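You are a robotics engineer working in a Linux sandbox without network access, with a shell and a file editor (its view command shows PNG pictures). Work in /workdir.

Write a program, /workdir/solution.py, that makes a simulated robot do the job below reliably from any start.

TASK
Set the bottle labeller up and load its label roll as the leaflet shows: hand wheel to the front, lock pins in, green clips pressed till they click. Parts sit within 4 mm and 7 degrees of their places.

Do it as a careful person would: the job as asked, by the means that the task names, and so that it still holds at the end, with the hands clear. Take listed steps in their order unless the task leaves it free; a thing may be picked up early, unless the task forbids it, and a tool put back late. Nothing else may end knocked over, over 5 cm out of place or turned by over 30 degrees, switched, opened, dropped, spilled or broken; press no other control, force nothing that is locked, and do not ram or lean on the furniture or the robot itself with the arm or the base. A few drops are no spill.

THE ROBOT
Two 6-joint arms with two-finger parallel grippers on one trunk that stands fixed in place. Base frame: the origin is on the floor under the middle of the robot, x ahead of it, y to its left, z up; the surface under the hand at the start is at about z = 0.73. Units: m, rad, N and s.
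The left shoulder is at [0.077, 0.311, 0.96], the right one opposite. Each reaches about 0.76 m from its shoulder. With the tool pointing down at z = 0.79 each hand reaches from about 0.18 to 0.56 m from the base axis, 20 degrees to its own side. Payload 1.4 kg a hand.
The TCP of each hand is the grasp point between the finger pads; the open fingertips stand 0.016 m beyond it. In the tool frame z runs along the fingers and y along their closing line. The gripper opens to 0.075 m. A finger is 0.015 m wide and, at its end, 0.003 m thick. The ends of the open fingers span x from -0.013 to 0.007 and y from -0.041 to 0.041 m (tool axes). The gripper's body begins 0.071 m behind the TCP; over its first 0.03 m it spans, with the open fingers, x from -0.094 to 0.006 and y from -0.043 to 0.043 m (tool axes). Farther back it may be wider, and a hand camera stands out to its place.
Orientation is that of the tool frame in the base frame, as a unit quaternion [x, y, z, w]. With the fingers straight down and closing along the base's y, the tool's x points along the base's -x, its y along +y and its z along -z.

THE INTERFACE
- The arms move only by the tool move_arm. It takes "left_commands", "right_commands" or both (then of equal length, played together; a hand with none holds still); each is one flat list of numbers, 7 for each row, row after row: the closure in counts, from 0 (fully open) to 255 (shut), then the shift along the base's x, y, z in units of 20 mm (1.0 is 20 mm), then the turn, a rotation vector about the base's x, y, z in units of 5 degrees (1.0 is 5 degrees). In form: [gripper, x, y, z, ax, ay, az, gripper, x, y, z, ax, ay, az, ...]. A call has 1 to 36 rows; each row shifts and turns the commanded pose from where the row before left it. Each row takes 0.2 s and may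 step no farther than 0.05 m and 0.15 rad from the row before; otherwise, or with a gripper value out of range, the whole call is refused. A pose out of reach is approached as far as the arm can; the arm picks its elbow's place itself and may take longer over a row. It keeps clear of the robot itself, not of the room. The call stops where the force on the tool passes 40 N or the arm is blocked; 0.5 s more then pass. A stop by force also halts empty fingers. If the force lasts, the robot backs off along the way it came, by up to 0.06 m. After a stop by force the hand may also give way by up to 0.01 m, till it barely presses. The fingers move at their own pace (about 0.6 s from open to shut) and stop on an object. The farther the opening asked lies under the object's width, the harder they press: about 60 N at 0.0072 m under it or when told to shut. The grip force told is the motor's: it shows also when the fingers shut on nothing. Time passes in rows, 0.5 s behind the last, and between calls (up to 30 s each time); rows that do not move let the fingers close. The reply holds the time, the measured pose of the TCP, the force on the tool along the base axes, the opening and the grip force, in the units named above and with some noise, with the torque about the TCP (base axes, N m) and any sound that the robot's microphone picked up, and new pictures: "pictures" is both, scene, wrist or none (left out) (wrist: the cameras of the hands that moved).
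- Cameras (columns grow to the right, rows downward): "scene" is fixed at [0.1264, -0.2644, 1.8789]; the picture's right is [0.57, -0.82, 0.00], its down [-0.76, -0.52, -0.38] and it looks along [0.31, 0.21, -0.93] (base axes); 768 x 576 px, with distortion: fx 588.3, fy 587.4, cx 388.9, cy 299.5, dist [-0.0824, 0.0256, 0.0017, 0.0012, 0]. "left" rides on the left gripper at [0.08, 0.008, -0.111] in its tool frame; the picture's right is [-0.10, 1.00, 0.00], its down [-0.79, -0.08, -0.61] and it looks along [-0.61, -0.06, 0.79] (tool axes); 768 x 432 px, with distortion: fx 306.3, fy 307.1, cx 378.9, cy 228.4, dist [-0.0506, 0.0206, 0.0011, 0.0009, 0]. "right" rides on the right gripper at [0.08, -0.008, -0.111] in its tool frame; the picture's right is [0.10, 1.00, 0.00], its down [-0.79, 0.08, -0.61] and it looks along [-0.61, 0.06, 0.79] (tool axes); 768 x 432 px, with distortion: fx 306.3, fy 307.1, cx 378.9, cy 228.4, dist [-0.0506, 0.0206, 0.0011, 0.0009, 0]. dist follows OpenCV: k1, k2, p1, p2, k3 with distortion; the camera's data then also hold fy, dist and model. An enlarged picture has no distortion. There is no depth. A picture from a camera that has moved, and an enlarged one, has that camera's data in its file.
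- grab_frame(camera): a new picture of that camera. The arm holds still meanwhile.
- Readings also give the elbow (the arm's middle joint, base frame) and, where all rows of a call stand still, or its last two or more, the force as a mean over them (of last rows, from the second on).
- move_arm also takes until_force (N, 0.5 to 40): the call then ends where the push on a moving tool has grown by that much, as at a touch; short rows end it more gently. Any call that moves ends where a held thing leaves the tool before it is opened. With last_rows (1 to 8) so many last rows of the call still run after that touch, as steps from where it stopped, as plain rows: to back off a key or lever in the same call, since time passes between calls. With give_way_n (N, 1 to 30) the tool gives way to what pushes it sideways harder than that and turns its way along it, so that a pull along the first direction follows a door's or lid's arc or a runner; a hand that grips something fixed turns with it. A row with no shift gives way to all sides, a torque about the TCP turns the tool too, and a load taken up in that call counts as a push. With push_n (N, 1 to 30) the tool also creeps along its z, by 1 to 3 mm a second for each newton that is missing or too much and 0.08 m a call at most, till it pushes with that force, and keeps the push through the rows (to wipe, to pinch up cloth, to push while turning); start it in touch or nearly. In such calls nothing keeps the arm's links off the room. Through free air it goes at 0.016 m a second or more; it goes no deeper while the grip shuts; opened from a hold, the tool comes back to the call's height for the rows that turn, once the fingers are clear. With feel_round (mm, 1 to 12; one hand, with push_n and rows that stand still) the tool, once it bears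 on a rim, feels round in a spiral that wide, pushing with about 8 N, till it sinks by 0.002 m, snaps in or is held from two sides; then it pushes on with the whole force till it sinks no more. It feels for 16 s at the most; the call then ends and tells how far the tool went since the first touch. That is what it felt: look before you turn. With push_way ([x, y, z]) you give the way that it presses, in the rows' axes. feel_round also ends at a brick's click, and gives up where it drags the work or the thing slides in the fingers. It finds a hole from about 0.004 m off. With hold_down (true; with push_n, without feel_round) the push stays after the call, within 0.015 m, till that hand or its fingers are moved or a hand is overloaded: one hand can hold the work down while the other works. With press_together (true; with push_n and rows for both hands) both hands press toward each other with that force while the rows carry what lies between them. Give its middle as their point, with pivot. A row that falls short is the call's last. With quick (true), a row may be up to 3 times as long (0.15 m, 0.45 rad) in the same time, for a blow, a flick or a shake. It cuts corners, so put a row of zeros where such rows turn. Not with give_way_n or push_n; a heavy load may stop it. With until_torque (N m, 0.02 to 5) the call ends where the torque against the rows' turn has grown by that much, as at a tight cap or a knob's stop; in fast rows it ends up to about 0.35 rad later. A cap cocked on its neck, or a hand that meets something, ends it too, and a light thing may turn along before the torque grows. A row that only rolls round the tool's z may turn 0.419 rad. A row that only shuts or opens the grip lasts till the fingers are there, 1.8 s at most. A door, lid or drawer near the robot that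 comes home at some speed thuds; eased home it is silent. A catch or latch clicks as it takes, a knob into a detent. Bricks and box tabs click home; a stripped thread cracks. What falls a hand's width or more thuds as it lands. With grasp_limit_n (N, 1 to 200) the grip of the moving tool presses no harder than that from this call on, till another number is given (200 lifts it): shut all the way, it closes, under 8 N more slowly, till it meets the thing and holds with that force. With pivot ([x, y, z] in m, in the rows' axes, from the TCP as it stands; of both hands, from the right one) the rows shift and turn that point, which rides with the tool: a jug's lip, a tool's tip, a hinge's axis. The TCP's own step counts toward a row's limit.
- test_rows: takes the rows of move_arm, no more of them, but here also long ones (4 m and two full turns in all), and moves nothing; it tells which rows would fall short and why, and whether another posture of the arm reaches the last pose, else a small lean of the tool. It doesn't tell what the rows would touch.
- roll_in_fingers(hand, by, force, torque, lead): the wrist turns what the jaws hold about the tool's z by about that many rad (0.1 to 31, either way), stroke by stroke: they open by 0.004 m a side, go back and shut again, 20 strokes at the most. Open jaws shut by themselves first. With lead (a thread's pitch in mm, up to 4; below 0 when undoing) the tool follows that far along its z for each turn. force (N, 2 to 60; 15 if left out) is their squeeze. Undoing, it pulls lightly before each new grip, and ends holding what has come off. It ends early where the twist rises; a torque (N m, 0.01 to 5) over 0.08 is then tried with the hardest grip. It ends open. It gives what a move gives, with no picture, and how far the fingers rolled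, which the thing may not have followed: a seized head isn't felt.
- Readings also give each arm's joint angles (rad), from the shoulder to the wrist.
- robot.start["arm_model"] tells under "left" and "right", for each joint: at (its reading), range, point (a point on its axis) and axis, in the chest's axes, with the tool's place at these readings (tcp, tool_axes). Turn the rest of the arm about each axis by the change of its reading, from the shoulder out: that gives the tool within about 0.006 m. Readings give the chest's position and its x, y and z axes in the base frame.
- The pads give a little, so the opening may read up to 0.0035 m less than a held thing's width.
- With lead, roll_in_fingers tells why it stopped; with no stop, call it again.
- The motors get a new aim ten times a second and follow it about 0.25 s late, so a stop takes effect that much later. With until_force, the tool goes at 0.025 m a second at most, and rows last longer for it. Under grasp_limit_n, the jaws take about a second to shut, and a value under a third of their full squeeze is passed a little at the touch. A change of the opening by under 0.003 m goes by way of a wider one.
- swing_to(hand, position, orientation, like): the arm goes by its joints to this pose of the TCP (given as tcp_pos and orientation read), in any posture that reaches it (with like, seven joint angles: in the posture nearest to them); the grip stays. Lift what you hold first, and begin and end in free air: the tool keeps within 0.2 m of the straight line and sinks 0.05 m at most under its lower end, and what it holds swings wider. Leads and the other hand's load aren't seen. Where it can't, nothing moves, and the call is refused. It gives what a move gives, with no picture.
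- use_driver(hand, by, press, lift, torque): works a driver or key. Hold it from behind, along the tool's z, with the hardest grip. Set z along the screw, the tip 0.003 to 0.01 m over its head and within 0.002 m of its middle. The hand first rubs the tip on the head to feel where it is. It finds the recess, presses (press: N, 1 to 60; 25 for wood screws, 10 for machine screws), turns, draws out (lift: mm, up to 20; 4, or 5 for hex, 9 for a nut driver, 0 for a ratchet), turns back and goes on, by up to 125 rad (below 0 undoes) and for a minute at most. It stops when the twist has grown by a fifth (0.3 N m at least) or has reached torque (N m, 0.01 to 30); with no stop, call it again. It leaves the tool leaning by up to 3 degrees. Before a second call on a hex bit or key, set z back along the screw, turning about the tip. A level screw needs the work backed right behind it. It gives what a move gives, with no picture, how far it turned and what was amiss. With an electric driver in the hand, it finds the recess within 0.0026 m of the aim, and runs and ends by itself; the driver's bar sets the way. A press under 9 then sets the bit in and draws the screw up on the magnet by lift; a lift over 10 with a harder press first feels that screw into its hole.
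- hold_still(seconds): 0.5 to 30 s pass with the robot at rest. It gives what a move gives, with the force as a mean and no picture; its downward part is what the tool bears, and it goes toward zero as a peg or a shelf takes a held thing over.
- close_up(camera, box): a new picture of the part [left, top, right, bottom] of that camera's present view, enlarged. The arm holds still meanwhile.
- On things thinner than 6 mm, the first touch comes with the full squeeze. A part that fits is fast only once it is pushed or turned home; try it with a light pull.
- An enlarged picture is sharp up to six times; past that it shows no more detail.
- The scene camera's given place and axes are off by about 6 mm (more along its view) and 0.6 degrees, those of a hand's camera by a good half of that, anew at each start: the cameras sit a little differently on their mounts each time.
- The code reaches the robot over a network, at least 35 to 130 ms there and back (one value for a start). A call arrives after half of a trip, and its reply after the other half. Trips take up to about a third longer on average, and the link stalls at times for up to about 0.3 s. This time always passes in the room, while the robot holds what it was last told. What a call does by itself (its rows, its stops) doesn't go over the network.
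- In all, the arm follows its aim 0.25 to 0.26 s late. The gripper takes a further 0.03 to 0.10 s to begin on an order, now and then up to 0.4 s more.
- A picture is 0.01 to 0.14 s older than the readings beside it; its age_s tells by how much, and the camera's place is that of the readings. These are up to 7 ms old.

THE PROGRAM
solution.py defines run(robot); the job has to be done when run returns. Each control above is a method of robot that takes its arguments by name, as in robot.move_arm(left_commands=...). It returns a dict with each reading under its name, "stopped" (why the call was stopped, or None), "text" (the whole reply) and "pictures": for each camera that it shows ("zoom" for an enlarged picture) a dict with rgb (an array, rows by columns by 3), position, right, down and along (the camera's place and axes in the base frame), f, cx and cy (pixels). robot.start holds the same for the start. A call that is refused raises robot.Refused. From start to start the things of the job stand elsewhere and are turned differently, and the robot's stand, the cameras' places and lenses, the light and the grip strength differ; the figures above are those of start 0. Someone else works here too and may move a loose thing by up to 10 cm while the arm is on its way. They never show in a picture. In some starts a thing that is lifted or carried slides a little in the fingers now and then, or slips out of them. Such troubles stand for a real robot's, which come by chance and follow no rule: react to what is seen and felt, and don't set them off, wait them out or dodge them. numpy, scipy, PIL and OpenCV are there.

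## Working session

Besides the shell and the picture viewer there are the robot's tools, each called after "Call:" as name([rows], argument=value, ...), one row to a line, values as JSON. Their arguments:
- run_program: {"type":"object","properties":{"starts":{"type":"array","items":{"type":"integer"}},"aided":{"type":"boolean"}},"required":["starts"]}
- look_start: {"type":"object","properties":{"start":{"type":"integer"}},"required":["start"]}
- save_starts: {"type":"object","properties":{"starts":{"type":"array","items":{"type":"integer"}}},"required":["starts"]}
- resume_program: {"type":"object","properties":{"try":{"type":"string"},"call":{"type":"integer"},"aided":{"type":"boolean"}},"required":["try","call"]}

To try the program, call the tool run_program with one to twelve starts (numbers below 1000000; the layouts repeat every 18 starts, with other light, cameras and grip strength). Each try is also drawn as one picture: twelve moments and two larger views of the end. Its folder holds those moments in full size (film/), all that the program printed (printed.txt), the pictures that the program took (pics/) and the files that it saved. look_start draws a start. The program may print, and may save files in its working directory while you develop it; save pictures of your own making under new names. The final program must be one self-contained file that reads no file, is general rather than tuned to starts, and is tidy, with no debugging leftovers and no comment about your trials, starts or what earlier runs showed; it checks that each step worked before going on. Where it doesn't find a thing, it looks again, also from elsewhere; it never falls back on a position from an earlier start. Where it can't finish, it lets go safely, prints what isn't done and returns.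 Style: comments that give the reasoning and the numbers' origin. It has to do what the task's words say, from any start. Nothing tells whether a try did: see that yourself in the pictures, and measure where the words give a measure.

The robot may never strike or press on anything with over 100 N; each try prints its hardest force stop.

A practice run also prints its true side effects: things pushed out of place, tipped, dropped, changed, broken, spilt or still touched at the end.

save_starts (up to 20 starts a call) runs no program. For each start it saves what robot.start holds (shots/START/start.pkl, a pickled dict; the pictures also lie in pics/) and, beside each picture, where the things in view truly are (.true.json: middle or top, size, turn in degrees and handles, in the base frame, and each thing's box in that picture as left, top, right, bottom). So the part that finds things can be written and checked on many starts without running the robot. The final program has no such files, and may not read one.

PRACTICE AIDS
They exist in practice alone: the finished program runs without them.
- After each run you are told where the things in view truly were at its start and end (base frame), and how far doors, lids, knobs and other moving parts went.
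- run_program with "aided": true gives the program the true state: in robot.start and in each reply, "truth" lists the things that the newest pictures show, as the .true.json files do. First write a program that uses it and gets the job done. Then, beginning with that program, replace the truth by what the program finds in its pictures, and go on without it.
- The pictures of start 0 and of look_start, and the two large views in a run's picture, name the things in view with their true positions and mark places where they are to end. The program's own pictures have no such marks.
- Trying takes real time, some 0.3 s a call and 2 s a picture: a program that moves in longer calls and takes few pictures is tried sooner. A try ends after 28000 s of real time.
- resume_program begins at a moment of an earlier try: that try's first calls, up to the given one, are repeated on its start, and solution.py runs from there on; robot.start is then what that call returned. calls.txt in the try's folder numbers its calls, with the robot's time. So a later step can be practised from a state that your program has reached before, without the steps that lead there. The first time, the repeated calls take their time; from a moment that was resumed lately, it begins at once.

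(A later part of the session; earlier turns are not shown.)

```bash
cd /workdir; cat src/70_plan.py src/80_work.py
```

```text
# ---------------------------------------------------------------------------------------------
# Choosing a grip that suits both where a part lies and where it goes
# ---------------------------------------------------------------------------------------------

HOVER = 28 * MM         # above a grip, the fingertips are clear of what they are to take
LOOKOUT = 70 * MM       # from here a part and its surroundings are in view
DETOUR = 6              # the cost of laying a part down and taking it anew


class Seat:
    """Where a part goes, and how it gets there. A stage of the way is how far the part is short of its
    goal (mm), how far behind it (mm), and how far its front is tipped up (degrees)."""

    def __init__(self, name, kind, goal, way, clear, mouth, lean=28, stroke=None, sweep=0, slack=2, final=True):
        self.name, self.kind, self.goal, self.way = name, kind, goal, way
        self.clear = (clear, *mouth[1:])        # from here on, nothing can touch
        self.mouth = mouth                      # here the fit gets tight
        self.lean = lean                        # degrees that the hand had best lean forward
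        self.stroke = stroke                    # at this depth it is drawn to so far behind its goal
        self.sweep = sweep                      # mm that it is slid back and forth if it doesn't go in
        self.slack = slack                      # mm that it may be short of its goal when let go
        self.final = final                      # it is in the labeller

    def at(self, short, behind=0, tip=0):
        return shifted(self.goal @ pose(behind * MM * EX, rot(tip * DEG * EY)), -short * MM * self.way)

    def holds(self, thing):
        """Is the part within 3.5 mm and 6 degrees of its place? The inner disc may wait for the roll."""
        offset = difference(thing.T, upright(self.kind, self.goal, thing.T))
        if self.kind is DISC:
            offset[:3] -= np.clip(offset[:3] @ self.way, -self.slack * MM, 0) * self.way
        return bool(np.linalg.norm(offset[:3]) < 3.5 * MM and np.linalg.norm(offset[3:]) < 6 * DEG)


def alikes(kind, T):
    """The poses in which a part looks the same as in this one."""
    turns = [np.eye(3)] if kind.axis is None else [rot(kind.axis * a * DEG) for a in range(0, 360, 12)]
    if kind.axis is not None and abs(T[2, :3] @ kind.axis) < 0.9:
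        spoke = EZ if kind.axis is EX else EX
        up = unit(T[2, :3] - (T[2, :3] @ kind.axis) * kind.axis)
        turns = [rot(kind.axis * np.arctan2(np.cross(spoke, up) @ kind.axis, spoke @ up)) @ R for R in turns]
    if kind.reversible:
        turns += [R @ rot(EZ * np.pi) for R in turns]
    return np.array([T @ pose(rotation=R) for R in turns])


def strain(hand, tools, gap, away, without):
    """The cost of being at these poses of the fingers and of backing away from them; infinite if it can't be."""
    cost = np.zeros(len(tools))
    for share in (0, 1, 0.4, 0.12, 0.25) if np.any(away) else (0,):
        open_ = np.flatnonzero(np.isfinite(cost))
        if len(open_):
            poses = tools[open_]
            poses[:, :3, 3] += share * np.broadcast_to(away, (len(tools), 3))[open_]
            ideal, _ = hand.chain.inverse(poses)
            error = hand.drift.at(np.median(ideal, axis=0))[0]
            q, room = hand.chain.inverse([moved(T @ inv(hand.fingers), -error) for T in poses], ideal)
            elbow = np.minimum(q[:, 2], ideal[:, 2] + 0.15)
            cost[open_] += np.where(room < 0.1, np.inf, 8 * np.maximum(0.3 - room, 0)
                                    + 15 * np.maximum(Chain.EASY - elbow, 0) ** 2)
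            open_, poses = open_[room >= 0.1], poses[room >= 0.1]
        if len(open_):
            spare = hand.bench.spare(poses, gap, without) / MM
            cost[open_] += np.where(spare < -2.5, np.inf, 0.05 * np.maximum(3 - spare, 0) ** 2)
    return cost


@lru_cache(maxsize=None)
def grips(kind):
    """Poses of the fingers in a part's frame, and a cost for each."""
    rows = []
    for rank, hold in enumerate(kind.holds):
        for lean in range(0, 71, 5):
            R = rot(-EY * lean * DEG) @ DOWN
            rows.append((pose(hold - R @ PAD, R), 0.4 * rank))
    # A part that has fallen over is taken from any side, with the fingertips as deep as the floor allows.
    points = hand_points(round(kind.width / MM) + 1)[0]
    for face, facing, lean in product(kind.faces, (0, np.pi), range(0, 360, 5)):
        R = rot(EZ * facing) @ rot(-EY * lean * DEG) @ DOWN
        tip = face.mean(1) + np.clip(R[:, 2] / 0.35, -1, 1) * (np.ptp(face, axis=1) - TIP_WIDTH * np.abs(R[:, 0])) / 2
        T = pose(tip - R @ TIP, R)
        if kind.shape.distance(apply(T, points)).min() > 0:
            rows.append((T, 3))
    return [np.array(column) for column in zip(*rows)]


def slant(tools):
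    """The cost of taking something with the fingers in these poses. Best is a level closing line; a hand that
    leans more than 60 degrees comes too low with its camera."""
    return np.where((np.abs(tools[..., 2, 1]) > 0.65) | (tools[..., 2, 2] > -0.49), np.inf, (tools[..., 2, 1] / 0.3) ** 2)


def taking(hand, thing, tools):
    return strain(hand, tools, thing.kind.width + 2 * thing.kind.clearance, LOOKOUT * retreat(tools), [thing])


def leaning(seat, holds):
    """The cost of the lean that the hand has at the seat with these grips."""
    tools = seat.goal @ holds
    lean = np.arctan2(-tools[:, 2, 0], -tools[:, 2, 2]) / DEG
    if seat.final:
        return np.where((0 <= lean.round()) & (lean < 76) & (holds[:, 1, 1] > 0), ((lean - seat.lean) / 15) ** 2, np.inf)
    return slant(tools) + ((lean - seat.lean) / 30) ** 2


def seating(hand, thing, seat, holds):
    gap, back = thing.kind.width + 4 * MM, -(seat.clear[0] - seat.mouth[0] + 10) * MM * seat.way
    return (0.5 * strain(hand, seat.at(3) @ holds, gap, 0, [thing])
            + strain(hand, seat.at(*seat.mouth) @ holds, gap, back, [thing]))


def plan(hand, thing, seat, limit=np.inf):
    """The best grip for taking the thing and bringing it into the seat: its cost, the thing's pose as the
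    hand is to take it, and the fingers' pose in that."""
    (holds, cost), poses = grips(thing.kind), alikes(thing.kind, thing.T)
    tools = poses[:, None] @ holds
    cost = cost + leaning(seat, holds) + slant(tools)
    priced, best = np.zeros(len(holds), bool), (np.inf, None, None)
    while cost.min() < min(best[0], limit):         # the most promising ones first
        pose_at, hold_at = np.unravel_index(np.argsort(cost, axis=None)[:16], cost.shape)
        new = np.unique(hold_at[~priced[hold_at]])
        if len(new):
            cost[:, new] += seating(hand, thing, seat, holds[new])
            priced[new] = True
            continue
        total = cost[pose_at, hold_at] + taking(hand, thing, tools[pose_at, hold_at])
        cost[pose_at, hold_at], k = np.inf, total.argmin()
        if total[k] < best[0]:
            best = total[k], poses[pose_at[k]], holds[hold_at[k]]
    return best


def detours(hands, thing, seat, places):
    """For each place, the cost of bringing the thing there and on into the seat, directly or by one more place."""
    holds, extra = grips(thing.kind)
    tools = np.array([alikes(thing.kind, T)[:, None] @ holds for T in (thing.T, *(place.goal for place in places))])
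    tried, suited = slant(tools) < 0.01, np.isfinite(leaning(seat, holds))
    tried[0] = np.isfinite(slant(tools[0]))
    onward, between = [], []
    for hand in hands:
        there, finish = np.full(tried.shape, np.inf), leaning(seat, holds)
        there[tried] = slant(tools[tried]) + taking(hand, thing, tools[tried])
        finish[suited] += seating(hand, thing, seat, holds[suited])
        taken = there.min(1) + extra                # by pose and grip
        onward.append((taken[1:] + finish).min(1))
        between.append((taken[:, None] + there[1:, 0]).min(2) + DETOUR)
    onward, between = np.min(onward, axis=0), np.min(between, axis=0)
    return between[0] + np.minimum(onward, (between[1:] + onward).min(1))


def resting_place(kind, T):
    """A seat that is only a place to lay a part down."""
    return Seat('place for the ' + kind.name, kind, T, -EZ, kind.lift / MM + 12, (kind.lift / MM - 6, 0, 0), 15,
                slack=9, final=False)


def seats(base):
    """The leaflet's steps 2 to 9, in its order."""
    def seat(name, kind, place, way, *stages, **options):
        return Seat(name, kind, base @ pose(np.array(place) * MM), base[:3, :3] @ way, *stages, **options)

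    def in_notch(notch, above):
        return 0, SOCKET_Y + notch[0], PLATE_TOP - notch[2] + above

    def on_shaft(name, kind, y, x, **options):
        depth = x + kind.shape.half[0] / MM - SHAFT_END
        return seat(name, kind, (x, y, SHAFT_Z), EX, depth + 10, (depth - 2, 0, 0), **options)

    # The peel plate has 1 mm of play between the side plates, and a clip has 0.5 mm on one. So they go in
    # tipped and too far back, and are drawn forward until they drop. The side plates rock by 4 mm,
    # which a stroke has to outdo. The fingers meet the wall before the inner disc does: the roll pushes it on.
    left, right = SHAFTS
    sides = (('rear', SOCKET_X), ('front', -SOCKET_X))
    return [
        *(seat(side + ' side plate', PLATE, (x, SOCKET_Y, DECK + 27.5), -EZ, 22, (13.3, 0, 0), sweep=6)
          for side, x in sides),
        seat('black roller', BLACK_ROLLER, in_notch(BLACK_NOTCH, AXLE), -EZ, 36, (18.5, 0.3, -1.5), sweep=10),
        seat('orange roller', ORANGE_ROLLER, in_notch(ORANGE_NOTCH, AXLE), -EZ, 42, (18.5, 0.3, -1.5), sweep=10),
        seat('peel plate', PEEL, in_notch(PEEL_NOTCH, -PEEL_EAR), -EZ, 42, (27, 4, -5), 25, stroke=(6, -7), sweep=9),
        *(seat(side + ' clip', CLIP, (x, SOCKET_Y + KEY_NOTCH[0], PLATE_TOP + 1.5), -EZ, 17,
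               (6, 3 * np.sign(x), 6 * np.sign(x)), stroke=(6, -5 * np.sign(x)), sweep=5, slack=2.5)
          for side, x in sides),
        on_shaft('inner disc', DISC, left, WALL - 4, lean=40, slack=12),
        on_shaft('label roll', ROLL, left, WALL - 28),
        on_shaft('spool', SPOOL, right, WALL - 28),
        on_shaft('outer disc', DISC, left, WALL - 52),
        *(seat(side + ' lock pin', PIN, (PIN_X, y, SHAFT_Z + SHAFT_RADIUS + 4.3), -EZ, 35, (24.5, 0, 0), sweep=7, slack=12)
          for side, y in (('left', left), ('right', right)))]
# ---------------------------------------------------------------------------------------------
# Taking a part and fitting it
# ---------------------------------------------------------------------------------------------

def tolerance(tool, point, shift_mm, turn_deg, axes):
    """The pose errors at the tool that keep a point, which rides with it, within these bounds."""
    carry = np.eye(6)
    carry[:3, 3:] = skew(point - tool[:3, 3])
    return carry @ spread(shift_mm, turn_deg, axes) @ carry.T


def sight(hand, thing, doubt, neighbours=False):
    """Look at a lying part and correct its pose. What is no longer there is struck off and looked for."""
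    bench = hand.bench
    view = hand.view(box_of(thing.shape, thing.T))
    hand.find_fingers(view)
    if hand.bearings(view, bench.landmarks()):
        bench.follow_boards(view)
    elif not hand.bearings(view, [thing]):
        doubt = doubt + hand.drift.at(hand.q)[1]
    there = bench.inspect(view, thing, doubt)
    snap(view, [thing], bench)
    if not there:
        bench.lose(thing)
    for other in list(bench.things) if neighbours else ():
        if other is not thing and not other.fitted and np.linalg.norm(other.T[:3, 3] - thing.T[:3, 3]) < 0.12:
            if bench.inspect(view, other, spread(3, 2), least=0.5, seen=0.7) is False:
                bench.lose(other)
                hand.find_parts(view, [other.kind])
    if not there:
        hand.find_parts(view, [thing.kind])
        raise Mishap('the %s is not where it was' % thing.kind.name)


def take(hand, thing, seat):
    """Pick the part up with a grip that suits the seat."""
    kind = thing.kind

    def choose():
        cost, T, grip = plan(hand, thing, seat)
        if not np.isfinite(cost):
            raise Mishap('the %s lies so that it can\'t be taken for its place' % kind.name)
        note('plan', cost, np.arctan2(grip[0, 2], -grip[2, 2]) / DEG)
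        thing.T = T
        return grip

    def over(height):
        tool = thing.T @ grip @ inv(hand.fingers)
        return shifted(tool, height * retreat(tool))

    def close_in(height, bounds):
        hand.glide(over(height))
        done = hand.settle(hand.posture(over(height), hand.q)[0],
                           tolerance(over(height), apply(over(height), PAD), bounds, 1, thing.T[:3, :3]))
        note('close in', done, difference(hand.tool(), over(height)) / np.repeat([MM, DEG], 3))
        miss = np.linalg.norm(apply(hand.tool(), PAD) - apply(over(height), PAD))
        if miss > 7 * MM:
            raise Mishap('the fingers did not get round the %s' % kind.name)
        return miss

    grip = choose()
    hand.closure = 255 * max(1 - (kind.width + 2 * kind.clearance) / hand.SPAN, 0)
    hand.travel(hand.posture(over(LOOKOUT))[0])
    sight(hand, thing, spread(6, 4), neighbours=True)
    grip = choose()
    for _ in range(2):
        hand.travel(hand.posture(over(HOVER))[0])
        sight(hand, thing, spread(2.5, 2))
        if np.linalg.norm(difference(hand.tool(), over(HOVER)) * Chain.LEVER) < 0.02:
            break
    close_in(HOVER, (3, 1.2, 6))
    if close_in(0, (1.8, 1.2, 1.2)) > 2.3 * MM:
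        # A finger may have landed on a holder beside the part. Less open, it slips in between.
        hand.open_to(kind.width + 2 * MM)
        close_in(0, (1.8, 2, 1.2))
    hold = inv(hand.tool()) @ thing.T
    hand.open_to(0, 4)
    note('gap', hand.gap / MM, hand.reply[hand.side + '_gripper_force'])
    if not -4 * MM < hand.gap - kind.width < 2 * MM:
        hand.open_to(kind.width + 2 * kind.clearance)
        raise Mishap('the fingers missed the %s' % kind.name)
    # The pads square the part up and centre it; along them it stays as it was.
    slip = difference(inv(hand.fingers) @ hold @ grip, np.eye(4)) * (1, 0, 1, 0, 1, 0)
    hand.held, hand.hold, hand.grip = thing, hand.fingers @ twist(slip, np.zeros(3)) @ inv(grip), grip
    hand.unladen, hand.taken_at = hand.sag.copy(), hand.tool()
    hand.glide(shifted(hand.tool(), kind.lift * EZ))
    hand.back_off(35 * MM)
    view = hand.view(box_of(thing.shape, hand.tool() @ hand.hold))
    hand.find_held(view, spread(2, (3, 1.5, 3)))
    snap(view, [thing.at(view.camera @ inv(hand.mount) @ hand.hold)], hand.bench)


def put_back(hand):
    """Lay a part down where it was taken. If it can't be guided there by sight, let it go just above."""
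    thing = hand.held
    try:
        Fitting(hand, resting_place(thing.kind, thing.T)).run()
    except Mishap:
        if hand.held:
            hand.travel(hand.posture(shifted(hand.taken_at, (thing.kind.lift + 20 * MM) * EZ))[0])
            hand.glide(shifted(hand.taken_at, 6 * MM * EZ))
            hand.let_go()


class Fitting:
    """The moves that bring a held part into its seat."""

    def __init__(self, hand, seat):
        self.hand, self.seat, self.thing = hand, seat, hand.held
        self.axes = seat.goal[:3, :3]
        self.downward = abs(seat.way[2]) > 0.9
        self.snaps = hand.snaps

    def posture(self, stage, seed):
        """The posture that holds the part at this stage."""
        hand, T = self.hand, self.seat.at(*stage)
        T = upright(self.thing.kind, T, T @ hand.grip @ inv(hand.fingers) @ hand.hold)
        return hand.posture(T @ inv(hand.hold), seed)[0]

    def nose(self):
        """The middle of the part's leading end."""
        return apply(self.hand.tool() @ self.hand.hold, self.thing.shape.half * (self.axes.T @ self.seat.way))

    def offset(self):
        """From the goal to the part, in the goal's axes."""
        T = self.hand.tool() @ self.hand.hold
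        return np.kron(np.eye(2), self.axes.T) @ difference(T, upright(self.thing.kind, self.seat.goal, T))

    def short(self):
        return -self.offset()[:3] @ self.axes.T @ self.seat.way / MM

    def report(self, what):
        note(what, self.offset() / np.repeat([MM, DEG], 3))

    def look(self, doubt):
        """At the held part, and at what it is to go to."""
        hand, thing, bench = self.hand, self.thing, self.hand.bench
        view = hand.view(np.vstack([box_of(thing.shape, T) for T in (hand.tool() @ hand.hold, self.seat.at(*self.seat.mouth))]))
        hand.find_held(view, doubt)
        hand.bearings(view, bench.labeller() if self.seat.final else bench.landmarks())
        snap(view, [thing.at(view.camera @ inv(hand.mount) @ hand.hold)], hand.bench)
        check(hand, hand.tool() @ hand.hold, thing.kind)

    def line_up(self):
        """Come to rest just before the mouth. If the way is down, then on the arc along which the shoulder
        alone swings the part in."""
        hand, seat = self.hand, self.seat
        for turn in range(4):
            self.look(spread(2.5, 3) if turn == 0 else spread(0.7, 0.7))
            if self.downward:
                swing = np.eye(6)[1] / -hand.J[2, 1]
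                bounds = tolerance(hand.tool(), self.nose(), (0.7, 0.8, 0.8), (1, 1.5, 0.45), self.axes)
                bounds += np.outer(hand.J @ swing, hand.J @ swing) * (2 * MM) ** 2
                target = self.posture(seat.mouth, hand.q) - 5 * MM * swing
            else:
                bounds = tolerance(hand.tool(), self.nose(), (2.5, 1.2, 1.2), (3, 1.2, 1), self.axes)
                target = self.posture((seat.mouth[0] + 5, 0, 0), hand.q)
            miss = hand.J @ (target - hand.q)
            self.report('line up')
            if miss @ np.linalg.solve(bounds, miss) < (2 if seat.final else 12):
                break
            hand.settle(target, bounds)

    def engage(self):
        """Only the shoulder moves, in small steps, so that the other joints stay as they were set."""
        hand = self.hand
        aim = hand.q + hand.sag
        aim[1] += hand.BAND[1]
        for _ in range(10):
            if self.short() < self.seat.mouth[0] - 2.5 or (aim - hand.q - hand.sag)[1] > hand.BAND[1] + 0.025:
                break
            aim[1] += 0.007
            hand.play([aim])
        self.report('engaged')

    def shove(self, stage, force, rows=4, drag=np.zeros(3)):
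        hand = self.hand
        end = self.posture(stage, hand.q)
        rows = max(int(np.linalg.norm(hand.J[:3] @ (end - hand.q)) / (3 * MM)), rows)
        hand.shove(np.linspace(hand.q, end, rows), force * self.seat.way + drag, self.nose())
        self.report('shoved %.0f %.0f %.0f %.1f' % (*stage, force))

    def advance(self, stage):
        """Go on in short shoves, so that the force stays low if the part is blocked. Did it get there?"""
        stuck, step = 0, 8
        for _ in range(12):
            before = self.short()
            if before < stage[0] + 1 or stuck == 2:
                break
            self.shove((max(before - step, stage[0]), *stage[1:]), 1.5 + 1.5 * stuck)
            stuck = stuck + 1 if before - self.short() < 2 else 0
            step = 8 if stuck or self.downward else 25
        return self.short() < stage[0] + self.seat.slack

    def slide(self, behind, tip):
        """Sideways under a light push, so that the part drops in where it can. Friction holds the soft wrist
        back by 5 mm for each newton, so what is missing is made up for by more drag."""
        level, drag = self.short(), np.zeros(3)
        side = np.sign(behind * MM - self.offset()[0])
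        for _ in range(3):
            self.shove((max(level - 2, 0), behind, tip), 0.5, 8, drag)
            miss = (np.array([behind, 0, 0]) - self.offset()[:3] / MM) * (1, 1, 0)
            if side * miss[0] < 2 or self.short() < level - 2.5:
                break
            drag += self.axes @ miss / 5

    def push(self):
        seat = self.seat
        _, behind, tip = seat.mouth
        if seat.stroke:
            self.advance((seat.stroke[0], behind, tip))
            self.slide(seat.stroke[1], tip)
        for side in (-1, 1, 0):
            if self.advance((0, 0, 0)) or not seat.sweep * side:
                break
            self.slide(seat.sweep * side, 0)
        if seat.final and self.short() < seat.slack + 1.5:
            # The links give by 2 mm before the readings show it, so push on a little.
            self.shove((max(self.short() - 3, -2), 0, 0), 4 if seat.kind is CLIP else 2)
        self.hand.relax()

    def seated(self):
        self.look(spread(1.5, 3))
        self.report('seen')
        aside = np.linalg.norm(np.cross(self.offset()[:3] / MM, self.axes.T @ self.seat.way))
        return aside < (10 if not self.seat.final else 6.5 if self.seat.kind is CLIP else 4.5) and self.short() < self.seat.slack + 1.5

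    def withdraw(self):
        self.hand.glide(shifted(self.hand.tool(), min(self.short() - self.seat.clear[0], 0) * MM * self.seat.way))

    def attempt(self):
        """Bring the part in, or else back out again."""
        hand, seated = self.hand, False
        hand.glide(hand.tool(self.posture(self.seat.clear, hand.q)))
        try:
            self.line_up()
            if self.downward:
                self.engage()
            self.push()
            seated = self.seated()
        finally:
            if hand.held and not seated:
                self.withdraw()
        return seated

    def run(self):
        hand, seat, thing = self.hand, self.seat, self.thing
        hand.travel(self.posture((seat.clear[0] + 15, *seat.clear[1:]), None))
        self.look(spread(3.5, 3))
        if not any(self.attempt() for _ in range(5)):
            raise Mishap('the %s does not go in' % thing.kind.name)
        hand.let_go()
        thing.T, thing.fitted = seat.goal, seat.final
        sight(hand, thing, spread(3, 3))
        note('FINAL', seat.name, difference(thing.T, upright(thing.kind, seat.goal, thing.T)) / np.repeat([MM, DEG], 3))
        if seat.final:
            thing.fitted = seat.holds(thing) and (seat.kind is not CLIP or self.click())
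            if not thing.fitted:
                raise Mishap('the %s did not stay in its place' % thing.kind.name)
            thing.T = seat.goal

    def click(self):
        """The fingers that hold a clip meet the plate before it snaps, so it is pressed afterwards."""
        for _ in range(3):
            if self.hand.snaps == self.snaps:
                press(self.hand, self.thing)
        # Until it has snapped it stands a millimetre proud.
        return self.seat.holds(self.thing) and (self.hand.snaps > self.snaps or (self.thing.T - self.seat.goal)[2, 3] < 0.5 * MM)


def press(hand, thing):
    """Press a part home from above with the shut fingertips, till it snaps."""
    axes, snaps = hand.bench.base.T[:3, :3], hand.snaps
    R = axes @ rot(-EY * 25 * DEG) @ DOWN
    tip = apply(hand.fingers, (6 * MM, 0, 16 * MM))
    top = apply(thing.T, (0, 0, thing.shape.middle[2] + thing.shape.half[2]))

    def over(height):
        return pose(top + height * EZ - R @ tip, R)

    hand.closure = 255
    hand.glide(over(22 * MM))
    hand.bearings(hand.view(box_of(thing.shape, thing.T)), hand.bench.labeller())
    hand.glide(over(5 * MM))
    hand.settle(hand.posture(over(5 * MM), hand.q)[0], tolerance(over(0), top, (1.2, 3, 2), 3, axes))
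    for force in (1.5, 4, 8, 14):
        hand.shove(np.linspace(hand.q, hand.posture(over(-1 * MM), hand.q)[0], 4), -force * EZ, top, shake=0)
        note('press', force, hand.reply[hand.side + '_force'], (apply(hand.tool(), tip) - top) / MM)
        if hand.snaps > snaps:
            break
    hand.play(np.linspace(hand.aim, hand.q + hand.sag, 4))
    hand.glide(over(30 * MM))
    sight(hand, thing, spread(2.5, 3))
    note('PRESSED', hand.snaps > snaps, thing.T[:3, 3] / MM)
```

```bash
cd /workdir; cat src/90_job.py dev/aid.py dev/drop.py dev/full.py dev/show.sh
```

```text
# ---------------------------------------------------------------------------------------------
# The job
# ---------------------------------------------------------------------------------------------

class Job:
    # Places to look at the table from: x, y toward the hand's own side, and the lean in degrees. The
    # first is also where a hand waits. The later ones see behind what hides things from the first two.
    LOOKOUTS = ((0.27, 0.4, 19), (0.27, 0.14, 19), (0.3, 0.28, 3), (0.42, 0.42, 12), (0.4, 0.16, 15), (0.42, 0, 5),
                (0.3, 0.58, 15))
    TRIES = 10       # for each step

    def __init__(self, robot):
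        self.bench = Bench()
        self.hands = [Hand(robot, side, self.bench) for side in ('right', 'left')]
        self.busy = None        # the hand that is not at its waiting place

    def go(self, hand, lookout):
        x, y, lean = lookout
        hand.travel(hand.posture(pose((x, y if hand.side == 'left' else -y, TABLE + 0.23), rot(-EY * lean * DEG) @ DOWN))[0])

    def use(self, hand):
        """Only one hand works at a time."""
        if self.busy not in (None, hand):
            self.go(self.busy, self.LOOKOUTS[0])
        self.busy = hand

    def views(self, hands):
        """From one lookout after the other."""
        for lookouts in (self.LOOKOUTS[:2], self.LOOKOUTS[2:]):
            for hand in hands:
                self.use(hand)
                hand.closure = 0
                for lookout in lookouts:
                    self.go(hand, lookout)
                    yield hand, hand.view()

    def find_labeller(self):
        """Each hand's camera is off by some degrees. The labeller stands level on the table, at the place
        for which those errors are the likeliest."""
        shape, sightings = base_shape(), []
        rests = [pose(rotation=rot(EZ * yaw * DEG)) for yaw in range(-24, 25, 6)]
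        for hand, view in self.views(self.hands):
            seen = view.locate(shape, rests, grid((0.35, 0.7), (-0.3, 0.3), 0.012), spread((12, 12, 20), 4), blur=7)
            if seen is not None:
                sightings.append((hand, hand.q, hand.T, inv(seen) @ hand.T))
            if len(sightings) >= 4:
                break
        if len(sightings) < 2:
            raise Mishap('the labeller was not found')

        def base(place):
            return pose((*place[:2], TABLE), rot(EZ * place[2]))

        def errors(place):
            return np.concatenate([np.linalg.solve(np.linalg.cholesky(hand.drift.at(q)[1]), difference(base(place) @ tool, read))
                                   for hand, q, read, tool in sightings])

        self.bench.base = Body(shape, base(least_squares(errors, (0.5, 0, 0)).x))
        note('BASE', self.bench.base.T[:3, 3] / MM, rotvec(self.bench.base.T[:3, :3]) / DEG)
        for hand, q, read, tool in sightings:
            hand.drift.add(q, difference(self.bench.base.T @ tool, read), spread(1.5, 0.3))

    def search(self, kinds):
        """Look round until the boards and all parts of these kinds are found."""
        bench = self.bench
        for hand, view in self.views(sorted(self.hands, key=lambda hand: hand is not self.busy)):
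            if hand.bearings(view, bench.landmarks()):
                bench.find_boards(view)
                hand.find_parts(view, kinds)
            if len(bench.boards) == len(BOARDS) and not set(kinds) & set(bench.missing()):
                break

    def loose(self, kind):
        return [thing for thing in self.bench.things if thing.kind is kind and not thing.fitted]

    def choose(self, seat, things):
        """The hand and the part for which the step is the easiest, and its cost."""
        best = np.inf, None, None
        for hand in sorted(self.hands, key=lambda hand: abs(hand.chain.point[0, 1] - seat.goal[1, 3])):
            for thing in things:
                # The hand looks and reaches in from the front, so the part in front goes first.
                extra = 20 * (thing.T[0, 3] - min(other.T[0, 3] for other in things)) + 0.5 * (hand is not self.busy)
                cost = plan(hand, thing, seat, best[0] - extra)[0] + extra
                best = min(best, (cost, hand, thing), key=lambda way: way[0])
        return best

    def detour(self, seat, thing):
        """A free place where a part can be laid down turned, to be taken anew."""
        kind, ways = thing.kind, []
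        for spot in self.bench.free_spots(thing):
            places = [resting_place(kind, shifted(kind.rest(up, yaw), spot)) for up in kind.lays for yaw in range(0, 360, 30)]
            places = [place for place in places if self.bench.has_room(thing, place.goal)]
            ways += zip(detours(self.hands, thing, seat, places), places) if places else []
            if any(cost < 4 * DETOUR for cost, _ in ways):
                break
        for cost, place in sorted(ways, key=lambda way: way[0])[:5]:
            first, hand, _ = self.choose(place, [thing])
            if np.isfinite(cost + first):
                return cost, hand, thing, place
        return np.inf, None, None, None

    def route(self, seat):
        """Which hand takes which part where. A part for which no grip suits its seat makes a detour."""
        things = self.loose(seat.kind)
        way = *self.choose(seat, things), seat
        if way[0] > 3 * DETOUR:
            way = min(way, *(self.detour(seat, thing) for thing in things), key=lambda way: way[0])
        note('route', seat.name, way[0], way[1] and way[1].side, way[3] and way[3].name)
        if not np.isfinite(way[0]):
            for thing in things:        # it may have been seen wrongly, so it is looked for again
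                self.bench.lose(thing)
            raise Mishap('the %s lies so that no hand can take it' % seat.kind.name)
        return way[1:]

    def recover(self):
        """Get clear of whatever the hand is at, and lay back what it holds."""
        hand = self.busy
        if hand.T[2, 3] < TABLE + 0.15:
            hand.back_off(30 * MM)
        if hand.held:
            put_back(hand)

    def attempt(self, name, step):
        """Try a step until it says that it is done, and set things right after each mishap."""
        troubled = False
        for _ in range(self.TRIES):
            try:
                if troubled:
                    self.recover()
                troubled = False
                if step():
                    return True
            except Mishap as mishap:
                print('%s: %s' % (name, mishap))
                note('MISHAP', name, mishap)
                checkpoint('m_' + name, self)
                troubled = True
        return False

    def survey(self):
        for hand in self.hands:
            self.busy = hand
            self.go(hand, self.LOOKOUTS[0])
        self.find_labeller()
        self.search(KINDS)
        return True

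    def fill(self, seat):
        if not self.loose(seat.kind):
            self.search([seat.kind])
        if not self.loose(seat.kind):
            raise Mishap('the %s was not found' % seat.kind.name)
        hand, thing, place = self.route(seat)
        self.use(hand)
        take(hand, thing, place)
        checkpoint('t_' + seat.name, self)
        Fitting(hand, place).run()
        return place is seat

    def leave(self):
        if self.busy.held:
            self.recover()
        self.go(self.busy, self.LOOKOUTS[0])
        return True

    def run(self):
        if self.attempt('looking round', self.survey):
            checkpoint('survey', self)
            self.assemble(0)
        else:
            print('Nothing is done.')
        self.attempt('leaving', self.leave)

    def assemble(self, first):
        steps = seats(self.bench.base.T)
        for k, seat in enumerate(steps[first:], first):
            if not self.attempt(seat.name, lambda: self.fill(seat)):
                print('Not done: %s.' % ', '.join(step.name for step in steps[k:]))
                break
            checkpoint('p_' + seat.name, self)


def run(robot):
    Job(robot).run()

# ===== dev aids =====
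import pickle,sys,os,time,json,re
np.set_printoptions(precision=1,suppress=True,linewidth=220)
LOG=[]
def note(*a):
    if not LOG: LOG.append(open('log.txt','w'))
    print(*[f'{x:.2f}' if isinstance(x,(float,np.floating)) else x for x in a],flush=True,file=LOG[0])
NAMES={'side plate':PLATE,'white peel plate':PEEL,'black roller':BLACK_ROLLER,'orange drive roller':ORANGE_ROLLER,'yellow guide disc':DISC,'label roll':ROLL,'blue take-up spool':SPOOL,'red lock pin':PIN,'green axle clip':CLIP}
def true_bench(s):
    L=json.load(open('/workdir/dev/truth.json'))[str(s%18)]; b=Bench()
    for n,T in L:
        T=np.array(T)
        if n=='labeller base': b.base=Body(base_shape(),T)
        elif 'board' in n: b.boards.append(Body(roller_board_shape() if n=='roller board' else reel_board_shape(),T))
        else: b.things.append(Thing(NAMES[n],T))
    return b
SNAP=[0]
def snap(view,bodies,bench,tag=''):
    p=view.pictures[-1]; img=(255*(p.rgb[:,:,::-1]/255.)**(1/1.3)).astype(np.uint8)
    v=View(view.pictures,view.camera,view.riders[:1])
    for B,O,col,vv in ((bench.landmarks(),[t for t in bench.things if not any(t.shape is b.shape and np.linalg.norm(t.T[:3,3]-b.T[:3,3])<.015 for b in bodies)]+bodies,(255,128,0),v),(bodies,bench.landmarks(),(0,255,255),v),([view.riders[0].at(view.camera@view.riders[0].T)],bodies,(255,0,255),View(view.pictures,view.camera)))[:3 if view.riders else 2]:
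        try: m=vv._marks(p,B,np.eye(4),O,5,3000)
        except Exception: continue
        for u in m.pixel: cv2.circle(img,tuple(np.round(u*16).astype(int)),11,col,-1,cv2.LINE_AA,4)
    SNAP[0]+=1; cv2.imwrite(f's{SNAP[0]:03d}.jpg',img,[1,92]); note('  snap',SNAP[0])
    pickle.dump(([dict(rgb=q.rgb,focal=q.focal,centre=q.centre,dist=q.dist) for q in view.pictures],view.camera,[(b.T,) for b in bodies],[r.T for r in view.riders],[(t.kind.name,t.T,t.fitted) for t in bench.things],bench.base.T,view.riders[0].shape.half[1] if view.riders else None,[k.name for k in KINDS if bodies and k.shape is bodies[0].shape]),open(f's{SNAP[0]:03d}.pkl','wb')) if KEEP else None
KEEP=False
class Counted:
    def __init__(s,r,n=0): s.r=r; s.n=n; s.start=r.start; s.Refused=r.Refused; s.t=0
    def __getattr__(s,k):
        f=getattr(s.r,k)
        def g(**a):
            s.n+=1; r=f(**a); s.t=r.get('t',s.t)
            if r.get('truth'): s.truth=r['truth']
            if r.get('stopped'): note('STOPPED',r['stopped'])
            if r.get('heard'): note('HEARD',repr(r['heard']))
            return r
        return g
def check(hand,T,kind):
    L=[np.array(t['centre']) for t in getattr(hand.robot,'truth',[]) if NAMES.get(t['name']) is kind]
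    c=apply(T,kind.shape.middle*(kind is not PIN))
    if L: note('   truth-est',(min(L,key=lambda p:np.linalg.norm(p-c))-c)*1e3,'elbow %.2f'%hand.q[2])
def start_no(): return int(os.getcwd().split('start')[-1].split('_')[0])
class Pk(pickle.Pickler):
    def persistent_id(s,o):
        if isinstance(o,Counted): return ('robot',0)
        if isinstance(o,Kind): return ('kind',KINDS.index(o))
        if isinstance(o,Shape):
            L=[k.shape for k in KINDS]+[b[0] for b in BOARDS]
            return ('shape',[i for i,x in enumerate(L) if x is o][0]) if any(x is o for x in L) else ('base',0)
        if isinstance(o,type) and o.__name__ in ('Job','Hand','Bench','Body','Thing','Chain','Drift'): return ('class',o.__name__)
        if isinstance(o,dict) and 'text' in o: return ('reply',0)
def checkpoint(name,job):
    robot=job.hands[0].robot; name=name.replace(' ','_'); note('== checkpoint',name,'call',robot.n,'t',robot.t,'cpu %.0f'%time.process_time(),time.strftime('%H:%M:%S'))
    Pk(open(f'cp_{robot.n}.pkl','wb')).dump(job)
def restore(run,n,robot):
    robot=Counted(robot,n)
    class U(pickle.Unpickler):
        def persistent_load(s,p):
            k,i=p
            return {'robot':lambda:robot,'kind':lambda:KINDS[i],'shape':lambda:([k.shape for k in KINDS]+[b[0] for b in BOARDS])[i],'base':base_shape,'class':lambda:globals()[i],'reply':lambda:robot.start}[k]()
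    return U(open(f'/workdir/runs/{run}/cp_{n}.pkl','rb')).load()
def guarded(f):
    def g(robot):
        try: f(robot)
        except Exception:
            import traceback; note(traceback.format_exc()); print('CRASH')
    return g
def is_true(thing):
    if 'start' not in os.getcwd(): return ''
    d=min(np.linalg.norm(t.T[:3,3]-thing.T[:3,3]) for t in true_bench(start_no()).things if t.kind is thing.kind)
    return 'TRUE' if d<.03 else 'FALSE? %.0f'%(d*1e3)
def profiled(f):
    def g(robot):
        import cProfile
        p=cProfile.Profile(time.process_time); p.enable()
        try: f(robot)
        finally: p.disable(); p.dump_stats('prof.out')
    return g
DROPS={}
_follow=Hand.follow; _run=Fitting.run
def follow(self,postures):
    cut=getattr(self,'cut',None)
    if cut is not None and self.held:
        self.cut=None; n=max(int(cut*len(postures)),1); _follow(self,postures[:n]); note('DROPPING',self.held.kind.name,'at',self.T[:3,3]/MM)
        w=self.held.kind.width; c=self.closure
        self.closure=255*max(1-(w+10*MM)/self.SPAN,0); Arm.play(self,[self.aim]*5); self.closure=c; self.play([self.aim]*5)
        note('NOT DROPPED'); return _follow(self,postures[n-1:])
    return _follow(self,postures)
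def frun(self):
    if self.seat.name in DROPS: self.hand.cut=DROPS.pop(self.seat.name)
    return _run(self)
Hand.follow=follow; Fitting.run=frun
def assemble(self,first):
    steps=seats(self.bench.base.T); rng=np.random.default_rng(start_no()+SEED)
    for k in PICK(start_no()): DROPS[steps[k].name]=rng.uniform(.05,1)
    skip=set()
    for k,seat in enumerate(steps[first:],first):
        if k in skip: continue
        if not self.attempt(seat.name,lambda: self.fill(seat)):
            note('FAILED',seat.name); print('FAILED',seat.name); self.attempt('leaving',self.leave)
            if k<2: skip|={2,3,4,5,6}
            if k==7: skip|={10}
        checkpoint('p_'+seat.name,self)
Job.assemble=assemble; Job.TRIES=6
SEED=0
PICK=lambda s:[(1,5,7,11),(2,6,8,12),(0,3,9,10)][s%3]
@guarded
def run(robot):
    Job(Counted(robot)).run()
@guarded
@profiled
def run(robot):
    Job(Counted(robot)).run()
#!/bin/bash
# show.sh run [grep-out-pattern|]
grep -v -E "^(held|bearings|  snap|fingers|   truth|close in|sight|$2\$)" /workdir/runs/$1/log.txt | sed -e 's/  */ /g; s/\[ /[/g'
```

```bash
cd /workdir; ls runs | tail -20; dev/show.sh 030_start3 "ways|shoved|line up|engaged|seen|gap|plan|press|locate|" | cut -c1-170 | head -190
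```

```text
025_start15
025_start17
025_start2
025_start4
025_start5
025_start6
025_start7
025_start8
025_start9
026_start14
027_start1
027_start14
028_start14
029_start17
030_start14
030_start17
030_start3
030_start4
030_start6
030_start7
BASE [521.5 -130.2 730. ] [0. 0. -0.4]
FOUND label roll [473.2 171.1 765.6] TRUE
FOUND spool [370.8 -2.8 751.6] TRUE
FOUND orange roller [397.8 -590.3 748.7] TRUE
FOUND green clip [541. -349.7 744.8] TRUE
FOUND green clip [614.7 -356.1 746.2] TRUE
FOUND black roller [318.3 -445.5 744.8] TRUE
== checkpoint survey call 33 t 67.90 cpu 39 21:14:36
route rear side plate 0.02 right rear side plate
== checkpoint t_rear_side_plate call 49 t 100.20 cpu 43 21:15:10
FINAL rear side plate [0.7 -0.5 0. 0.1 -0.5 0.2]
== checkpoint p_rear_side_plate call 83 t 134.70 cpu 47 21:16:06
route front side plate 0.23 right front side plate
== checkpoint t_front_side_plate call 103 t 161.10 cpu 51 21:16:41
DROPPING side plate at [579.3 -477.6 847.2]
MISHAP front side plate the side plate slipped out of the fingers
== checkpoint m_front_side_plate call 106 t 167.00 cpu 51 21:16:47
FOUND side plate [584.4 -470.2 767.5] TRUE
route front side plate 0.02 right front side plate
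== checkpoint t_front_side_plate call 129 t 208.70 cpu 66 21:18:09
FINAL front side plate [0. 0. 0.6 -0.1 -0.8 -0. ]
== checkpoint p_front_side_plate call 160 t 239.80 cpu 71 21:19:08
route black roller 0.71 right black roller
== checkpoint t_black_roller call 198 t 287.30 cpu 76 21:20:14
FINAL black roller [-1.5 0.1 -0.5 -0. -0.3 -0. ]
== checkpoint p_black_roller call 228 t 319.60 cpu 80 21:21:13
route orange roller 0.02 right orange roller
== checkpoint t_orange_roller call 247 t 347.10 cpu 84 21:21:56
FINAL orange roller [-0.2 -0.6 -0.3 -0. -0.4 -0.1]
== checkpoint p_orange_roller call 367 t 479.30 cpu 95 21:26:58
route peel plate 0.00 right peel plate
== checkpoint t_peel_plate call 383 t 501.50 cpu 99 21:27:32
FINAL peel plate [1.4 0.4 0.3 1.8 -0.1 0.1]
== checkpoint p_peel_plate call 412 t 537.10 cpu 104 21:28:53
route rear clip 0.11 right rear clip
== checkpoint t_rear_clip call 426 t 557.70 cpu 108 21:29:28
DROPPING green clip at [528.5 -342.9 845.6]
MISHAP rear clip the green clip slipped out of the fingers
== checkpoint m_rear_clip call 429 t 564.00 cpu 109 21:29:35
route rear clip 0.74 right rear clip
== checkpoint t_rear_clip call 445 t 587.60 cpu 114 21:30:14
FINAL rear clip [1.1 -0.4 1.2 0.2 -0.3 0.9]
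HEARD 'snap'
PRESSED True [577.7 -233.7 796.5]
== checkpoint p_rear_clip call 488 t 644.10 cpu 119 21:32:13
FOUND green clip [475.2 -352.2 745.8] FALSE? 64
route front clip 18.87 right place for the green clip
== checkpoint t_front_clip call 508 t 705.60 cpu 221 21:34:47
MISHAP front clip the green clip does not go in
== checkpoint m_front_clip call 616 t 809.50 cpu 233 21:37:25
FINAL place for the green clip [6.6 2.3 3.5 -12. 15.5 0.8]
route front clip 16.77 right place for the green clip
STOPPED stopped in row 25 (right hand): the force on the tool passed its limit at 52 N (the readings are from after the stop); the commanded pose is now the measured one
MISHAP front clip the right arm was stopped on its way
== checkpoint m_front_clip call 657 t 892.20 cpu 320 21:40:15
route front clip 15.75 right place for the green clip
STOPPED stopped in row 17 (right hand): the arm was blocked (hand on something outside); the commanded pose is now the measured one
MISHAP front clip the right arm was stopped on its way
== checkpoint m_front_clip call 665 t 939.50 cpu 404 21:42:14
route front clip 0.09 right front clip
MISHAP front clip the green clip lies so that it can't be taken for its place
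== checkpoint m_front_clip call 669 t 946.90 cpu 406 21:42:23
route front clip 15.58 right place for the green clip
FOUND green clip [489. -347.6 746.2] FALSE? 50
MISHAP front clip the green clip is not where it was
== checkpoint m_front_clip call 678 t 989.50 cpu 504 21:44:55
route front clip 18.04 right place for the green clip
== checkpoint t_front_clip call 703 t 1056.70 cpu 548 21:47:19
FINAL place for the green clip [9.3 8.9 0.3 -0.3 -1. -1.9]
FAILED front clip
== checkpoint p_front_clip call 818 t 1175.30 cpu 558 21:50:08
route inner disc 0.67 left inner disc
== checkpoint t_inner_disc call 841 t 1205.50 cpu 563 21:50:37
DROPPING guide disc at [427.3 -6.3 915.7]
HEARD 'thud'
HEARD 'thud'
MISHAP inner disc the guide disc slipped out of the fingers
== checkpoint m_inner_disc call 844 t 1215.50 cpu 564 21:50:48
route inner disc 0.17 left inner disc
== checkpoint t_inner_disc call 861 t 1240.10 cpu 569 21:51:27
FINAL inner disc [-4.3 0.1 -1.1 -0. -1.2 -0.3]
== checkpoint p_inner_disc call 893 t 1279.80 cpu 575 21:52:37
route label roll 0.02 left label roll
== checkpoint t_label_roll call 908 t 1304.40 cpu 581 21:53:19
FINAL label roll [-0.3 -0.1 -0.5 -0. -0.5 0.2]
== checkpoint p_label_roll call 940 t 1342.40 cpu 586 21:54:41
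route spool 0.52 right spool
MISHAP spool the spool is not where it was
== checkpoint m_spool call 944 t 1358.10 cpu 589 21:55:09
MISHAP spool the left arm was stopped on its way
== checkpoint m_spool call 975 t 1431.20 cpu 596 21:57:12
MISHAP spool the left arm was stopped on its way
== checkpoint m_spool call 995 t 1477.60 cpu 599 21:58:22
MISHAP spool the left arm was stopped on its way
== checkpoint m_spool call 1015 t 1524.70 cpu 603 21:59:30
MISHAP spool the left arm was stopped on its way
== checkpoint m_spool call 1035 t 1571.40 cpu 607 22:00:35
MISHAP spool the left arm was stopped on its way
== checkpoint m_spool call 1055 t 1617.70 cpu 611 22:01:36
FAILED spool
== checkpoint p_spool call 1057 t 1626.80 cpu 611 22:01:48
FOUND guide disc [400.2 -16.5 733.4] FALSE? 307
route outer disc 6.03 left outer disc
== checkpoint t_outer_disc call 1100 t 1685.10 cpu 621 22:03:19
FINAL outer disc [-1.6 -0.1 -1.4 -0. -0.1 -3.8]
== checkpoint p_outer_disc call 1167 t 1756.80 cpu 628 22:05:27
route left lock pin 0.04 left left lock pin
== checkpoint t_left_lock_pin call 1183 t 1784.10 cpu 635 22:06:11
DROPPING lock pin at [538.4 125.2 917.1]
HEARD 'thud'
MISHAP left lock pin the lock pin slipped out of the fingers
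== checkpoint m_left_lock_pin call 1186 t 1791.30 cpu 635 22:06:20
route left lock pin 0.04 left left lock pin
== checkpoint t_left_lock_pin call 1201 t 1812.20 cpu 639 22:06:54
FINAL left lock pin [-0. 0.4 -1.1 0.3 -0.3 0. ]
== checkpoint p_left_lock_pin call 1238 t 1848.30 cpu 644 22:08:10
FOUND lock pin [629.2 173.6 744.7] FALSE? 74
route right lock pin 16.38 left place for the lock pin
MISHAP right lock pin the fingers missed the lock pin
== checkpoint m_right_lock_pin call 1265 t 1904.50 cpu 659 22:09:39
route right lock pin 16.32 left place for the lock pin
MISHAP right lock pin the fingers missed the lock pin
== checkpoint m_right_lock_pin call 1279 t 1939.90 cpu 674 22:10:36
route right lock pin 16.18 left place for the lock pin
MISHAP right lock pin the fingers missed the lock pin
== checkpoint m_right_lock_pin call 1293 t 1973.90 cpu 688 22:11:27
route right lock pin 16.07 left place for the lock pin
== checkpoint t_right_lock_pin call 1328 t 2023.10 cpu 699 22:12:38
FINAL place for the lock pin [7.7 -1.2 -0.6 0.9 -0.5 0.3]
route right lock pin 6.89 left right lock pin
MISHAP right lock pin the fingers did not get round the lock pin
== checkpoint m_right_lock_pin call 1445 t 2154.50 cpu 710 22:16:02
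route right lock pin 5.77 left right lock pin
MISHAP right lock pin the fingers did not get round the lock pin
== checkpoint m_right_lock_pin call 1461 t 2174.40 cpu 714 22:16:29
FAILED right lock pin
== checkpoint p_right_lock_pin call 1462 t 2180.40 cpu 714 22:16:35
```

```bash
cd /workdir; ls runs/030_start3 | grep -v -E "^s[0-9]|^cp_" ; sed -n 940,1000p runs/030_start3/calls.txt | cut -c1-260; grep -n "MISHAP spool the spool is not" -A60 runs/030_start3/log.txt | cut -c1-170 | head -80
```

```text
calls.txt
film
film.png
log.txt
pics
printed.txt
solution.py
940 1342.6 s close_up
941 1352.0 s move_arm
942 1358.1 s move_arm
943 1358.2 s grab_frame
944 1358.4 s close_up
945 1361.8 s move_arm
946 1367.7 s move_arm
947 1367.8 s grab_frame
948 1372.2 s move_arm
949 1372.2 s grab_frame
950 1376.5 s move_arm
951 1378.2 s move_arm
952 1378.3 s grab_frame
953 1382.5 s move_arm
954 1382.6 s grab_frame
955 1386.9 s move_arm
956 1389.5 s move_arm
957 1389.6 s grab_frame
958 1393.3 s move_arm
959 1393.4 s grab_frame
960 1397.5 s move_arm
961 1397.5 s grab_frame
962 1400.9 s move_arm
963 1401.0 s grab_frame
964 1408.6 s move_arm
965 1408.7 s grab_frame
966 1412.7 s move_arm
967 1415.4 s move_arm
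968 1415.5 s grab_frame
969 1419.2 s move_arm
970 1419.3 s grab_frame
971 1423.5 s move_arm
972 1423.6 s grab_frame
973 1426.9 s move_arm
974 1427.0 s grab_frame
975 1431.2 s move_arm
976 1439.2 s move_arm
977 1440.4 s move_arm
978 1440.5 s grab_frame
979 1444.7 s move_arm
980 1444.8 s grab_frame
981 1449.0 s move_arm
982 1450.6 s move_arm
983 1450.7 s grab_frame
984 1455.0 s move_arm
985 1455.1 s grab_frame
986 1459.3 s move_arm
987 1461.9 s move_arm
988 1462.0 s grab_frame
989 1465.6 s move_arm
990 1465.7 s grab_frame
991 1470.0 s move_arm
992 1470.1 s grab_frame
993 1473.3 s move_arm
994 1473.4 s grab_frame
995 1477.6 s move_arm
996 1485.6 s move_arm
997 1486.8 s move_arm
998 1486.9 s grab_frame
999 1491.1 s move_arm
1000 1491.3 s grab_frame
889:MISHAP spool the spool is not where it was
890-== checkpoint m_spool call 944 t 1358.10 cpu 589 21:55:09
891-bearings 0.84 740 [-2.  -3.5 -0.6  0.2 -0.1  0.2]
892-bearings 0.85 788 [ 0.7  4.8 -1.7 -0.1 -0.3 -0.1]
893-bearings 0.82 770 [-0.6 -2.1  1.2  0.1  0.2  0.2]
894-bearings 0.87 687 [-0.4 -0.5 -1.3  0.1 -0.2  0. ]
895-bearings 0.81 604 [ 1.3 -1.1 -1.8  0.4 -0.5 -0.2]
896-bearings 0.82 689 [-2.6 -0.4 -0.5  0.1 -0.5  0. ]
897-bearings 0.81 801 [-0.4  1.8  1.  -0.2 -0.  -0. ]
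898-bearings 0.73 574 [ 2.8  4.5 -3.8  0.1 -0.7  0.1]
899-bearings 0.85 631 [-5.1 -3.6  1.1  0.3  0.3 -0.3]
900-bearings 0.80 641 [ 0.  -0.3  1.3  0.1 -0.2  0.2]
901-bearings 0.81 967 [-2.2 -5.7  3.8 -0.   0.2  0.3]
902-bearings 0.77 683 [-1.2  0.2 -1.1 -0.2 -0.1 -0.4]
903-bearings 0.84 667 [ 2.8 -0.7 -0.8  0.4 -1.  -0.1]
904-MISHAP spool the left arm was stopped on its way
905-== checkpoint m_spool call 975 t 1431.20 cpu 596 21:57:12
906-bearings 0.83 790 [-1.1 -0.9  0.7 -0.1  0.1  0.1]
907-bearings 0.88 715 [-0.5 -0.  -1.1 -0.1 -0.1  0. ]
908-bearings 0.82 746 [-0.6 -0.7 -0.1  0.  -0.  -0.2]
909-bearings 0.84 792 [ 0.3  0.7  0.2  0.  -0.  -0. ]
910-bearings 0.79 634 [ 0.3  0.1 -0.3  0.  -0.  -0.2]
911-bearings 0.82 976 [ 0.2 -0.5  0.1  0.   0.  -0. ]
912-bearings 0.77 747 [ 0.2  0.5  0.1 -0.2 -0.   0.2]
913-bearings 0.85 649 [-0.3 -0.3  0.2  0.  -0.1  0. ]
914-MISHAP spool the left arm was stopped on its way
915-== checkpoint m_spool call 995 t 1477.60 cpu 599 21:58:22
916-bearings 0.84 796 [-0.9 -1.   0.9  0.   0.   0. ]
917-bearings 0.87 737 [-0.3  0.1 -0.8 -0.  -0.1 -0. ]
918-bearings 0.83 742 [-0.1 -0.5  0.  -0.1  0.  -0.1]
919-bearings 0.86 777 [-0.  -0.1 -0.2 -0.  -0.  -0.1]
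920-bearings 0.79 648 [ 0.  -0.3 -0.3 -0.   0.  -0.1]
921-bearings 0.82 980 [-0.3 -0.   0.1  0.  -0.1  0. ]
922-bearings 0.79 728 [-0.2  0.2 -0.1 -0.   0.  -0. ]
923-bearings 0.86 671 [-0.1 -0.4  0.1  0.  -0.  -0.1]
924-MISHAP spool the left arm was stopped on its way
925-== checkpoint m_spool call 1015 t 1524.70 cpu 603 21:59:30
926-bearings 0.82 800 [-0.4 -0.6  0.6  0.1  0.1  0. ]
927-bearings 0.87 738 [-0.  -0.1 -0.4 -0.  -0.1  0.1]
928-bearings 0.83 736 [ 0.1 -0.2 -0.  -0.1 -0.  -0. ]
929-bearings 0.86 760 [ 0.1  0.  -0.2  0.  -0.  -0. ]
930-bearings 0.79 650 [-0.2  0.3  0.   0.1 -0.  -0. ]
931-bearings 0.82 971 [-0.3 -0.6  0.4  0.1  0.  -0. ]
932-bearings 0.76 733 [-0.   0.4  0.  -0.   0.   0. ]
933-bearings 0.85 685 [0.3 0.3 0.  0.  0.  0.1]
934-MISHAP spool the left arm was stopped on its way
935-== checkpoint m_spool call 1035 t 1571.40 cpu 607 22:00:35
936-bearings 0.83 806 [ 0.1  0.   0.7  0.1 -0.1  0.2]
937-bearings 0.86 739 [-0.2 -0.  -0.   0.  -0.  -0.1]
938-bearings 0.83 736 [-0.  -0.   0.2 -0.1 -0.   0. ]
939-bearings 0.86 773 [-0.2  0.   0.   0.1  0.  -0. ]
940-bearings 0.81 638 [ 0.   0.1  0.   0.1  0.1 -0. ]
941-bearings 0.81 978 [-0.2 -0.1  0.2 -0.  -0.  -0. ]
942-bearings 0.76 727 [-0.2 -0.3 -0.1  0.   0.   0. ]
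943-bearings 0.85 676 [-0.4 -0.2 -0.1  0.   0.1  0. ]
944-MISHAP spool the left arm was stopped on its way
945-== checkpoint m_spool call 1055 t 1617.70 cpu 611 22:01:36
946-FAILED spool
947-== checkpoint p_spool call 1057 t 1626.80 cpu 611 22:01:48
948-bearings 0.82 800 [-0.6  0.2  0.6 -0.1 -0.   0.3]
949-bearings 0.86 682 [ 0.2  0.2  0.   0.  -0.1 -0. ]
```

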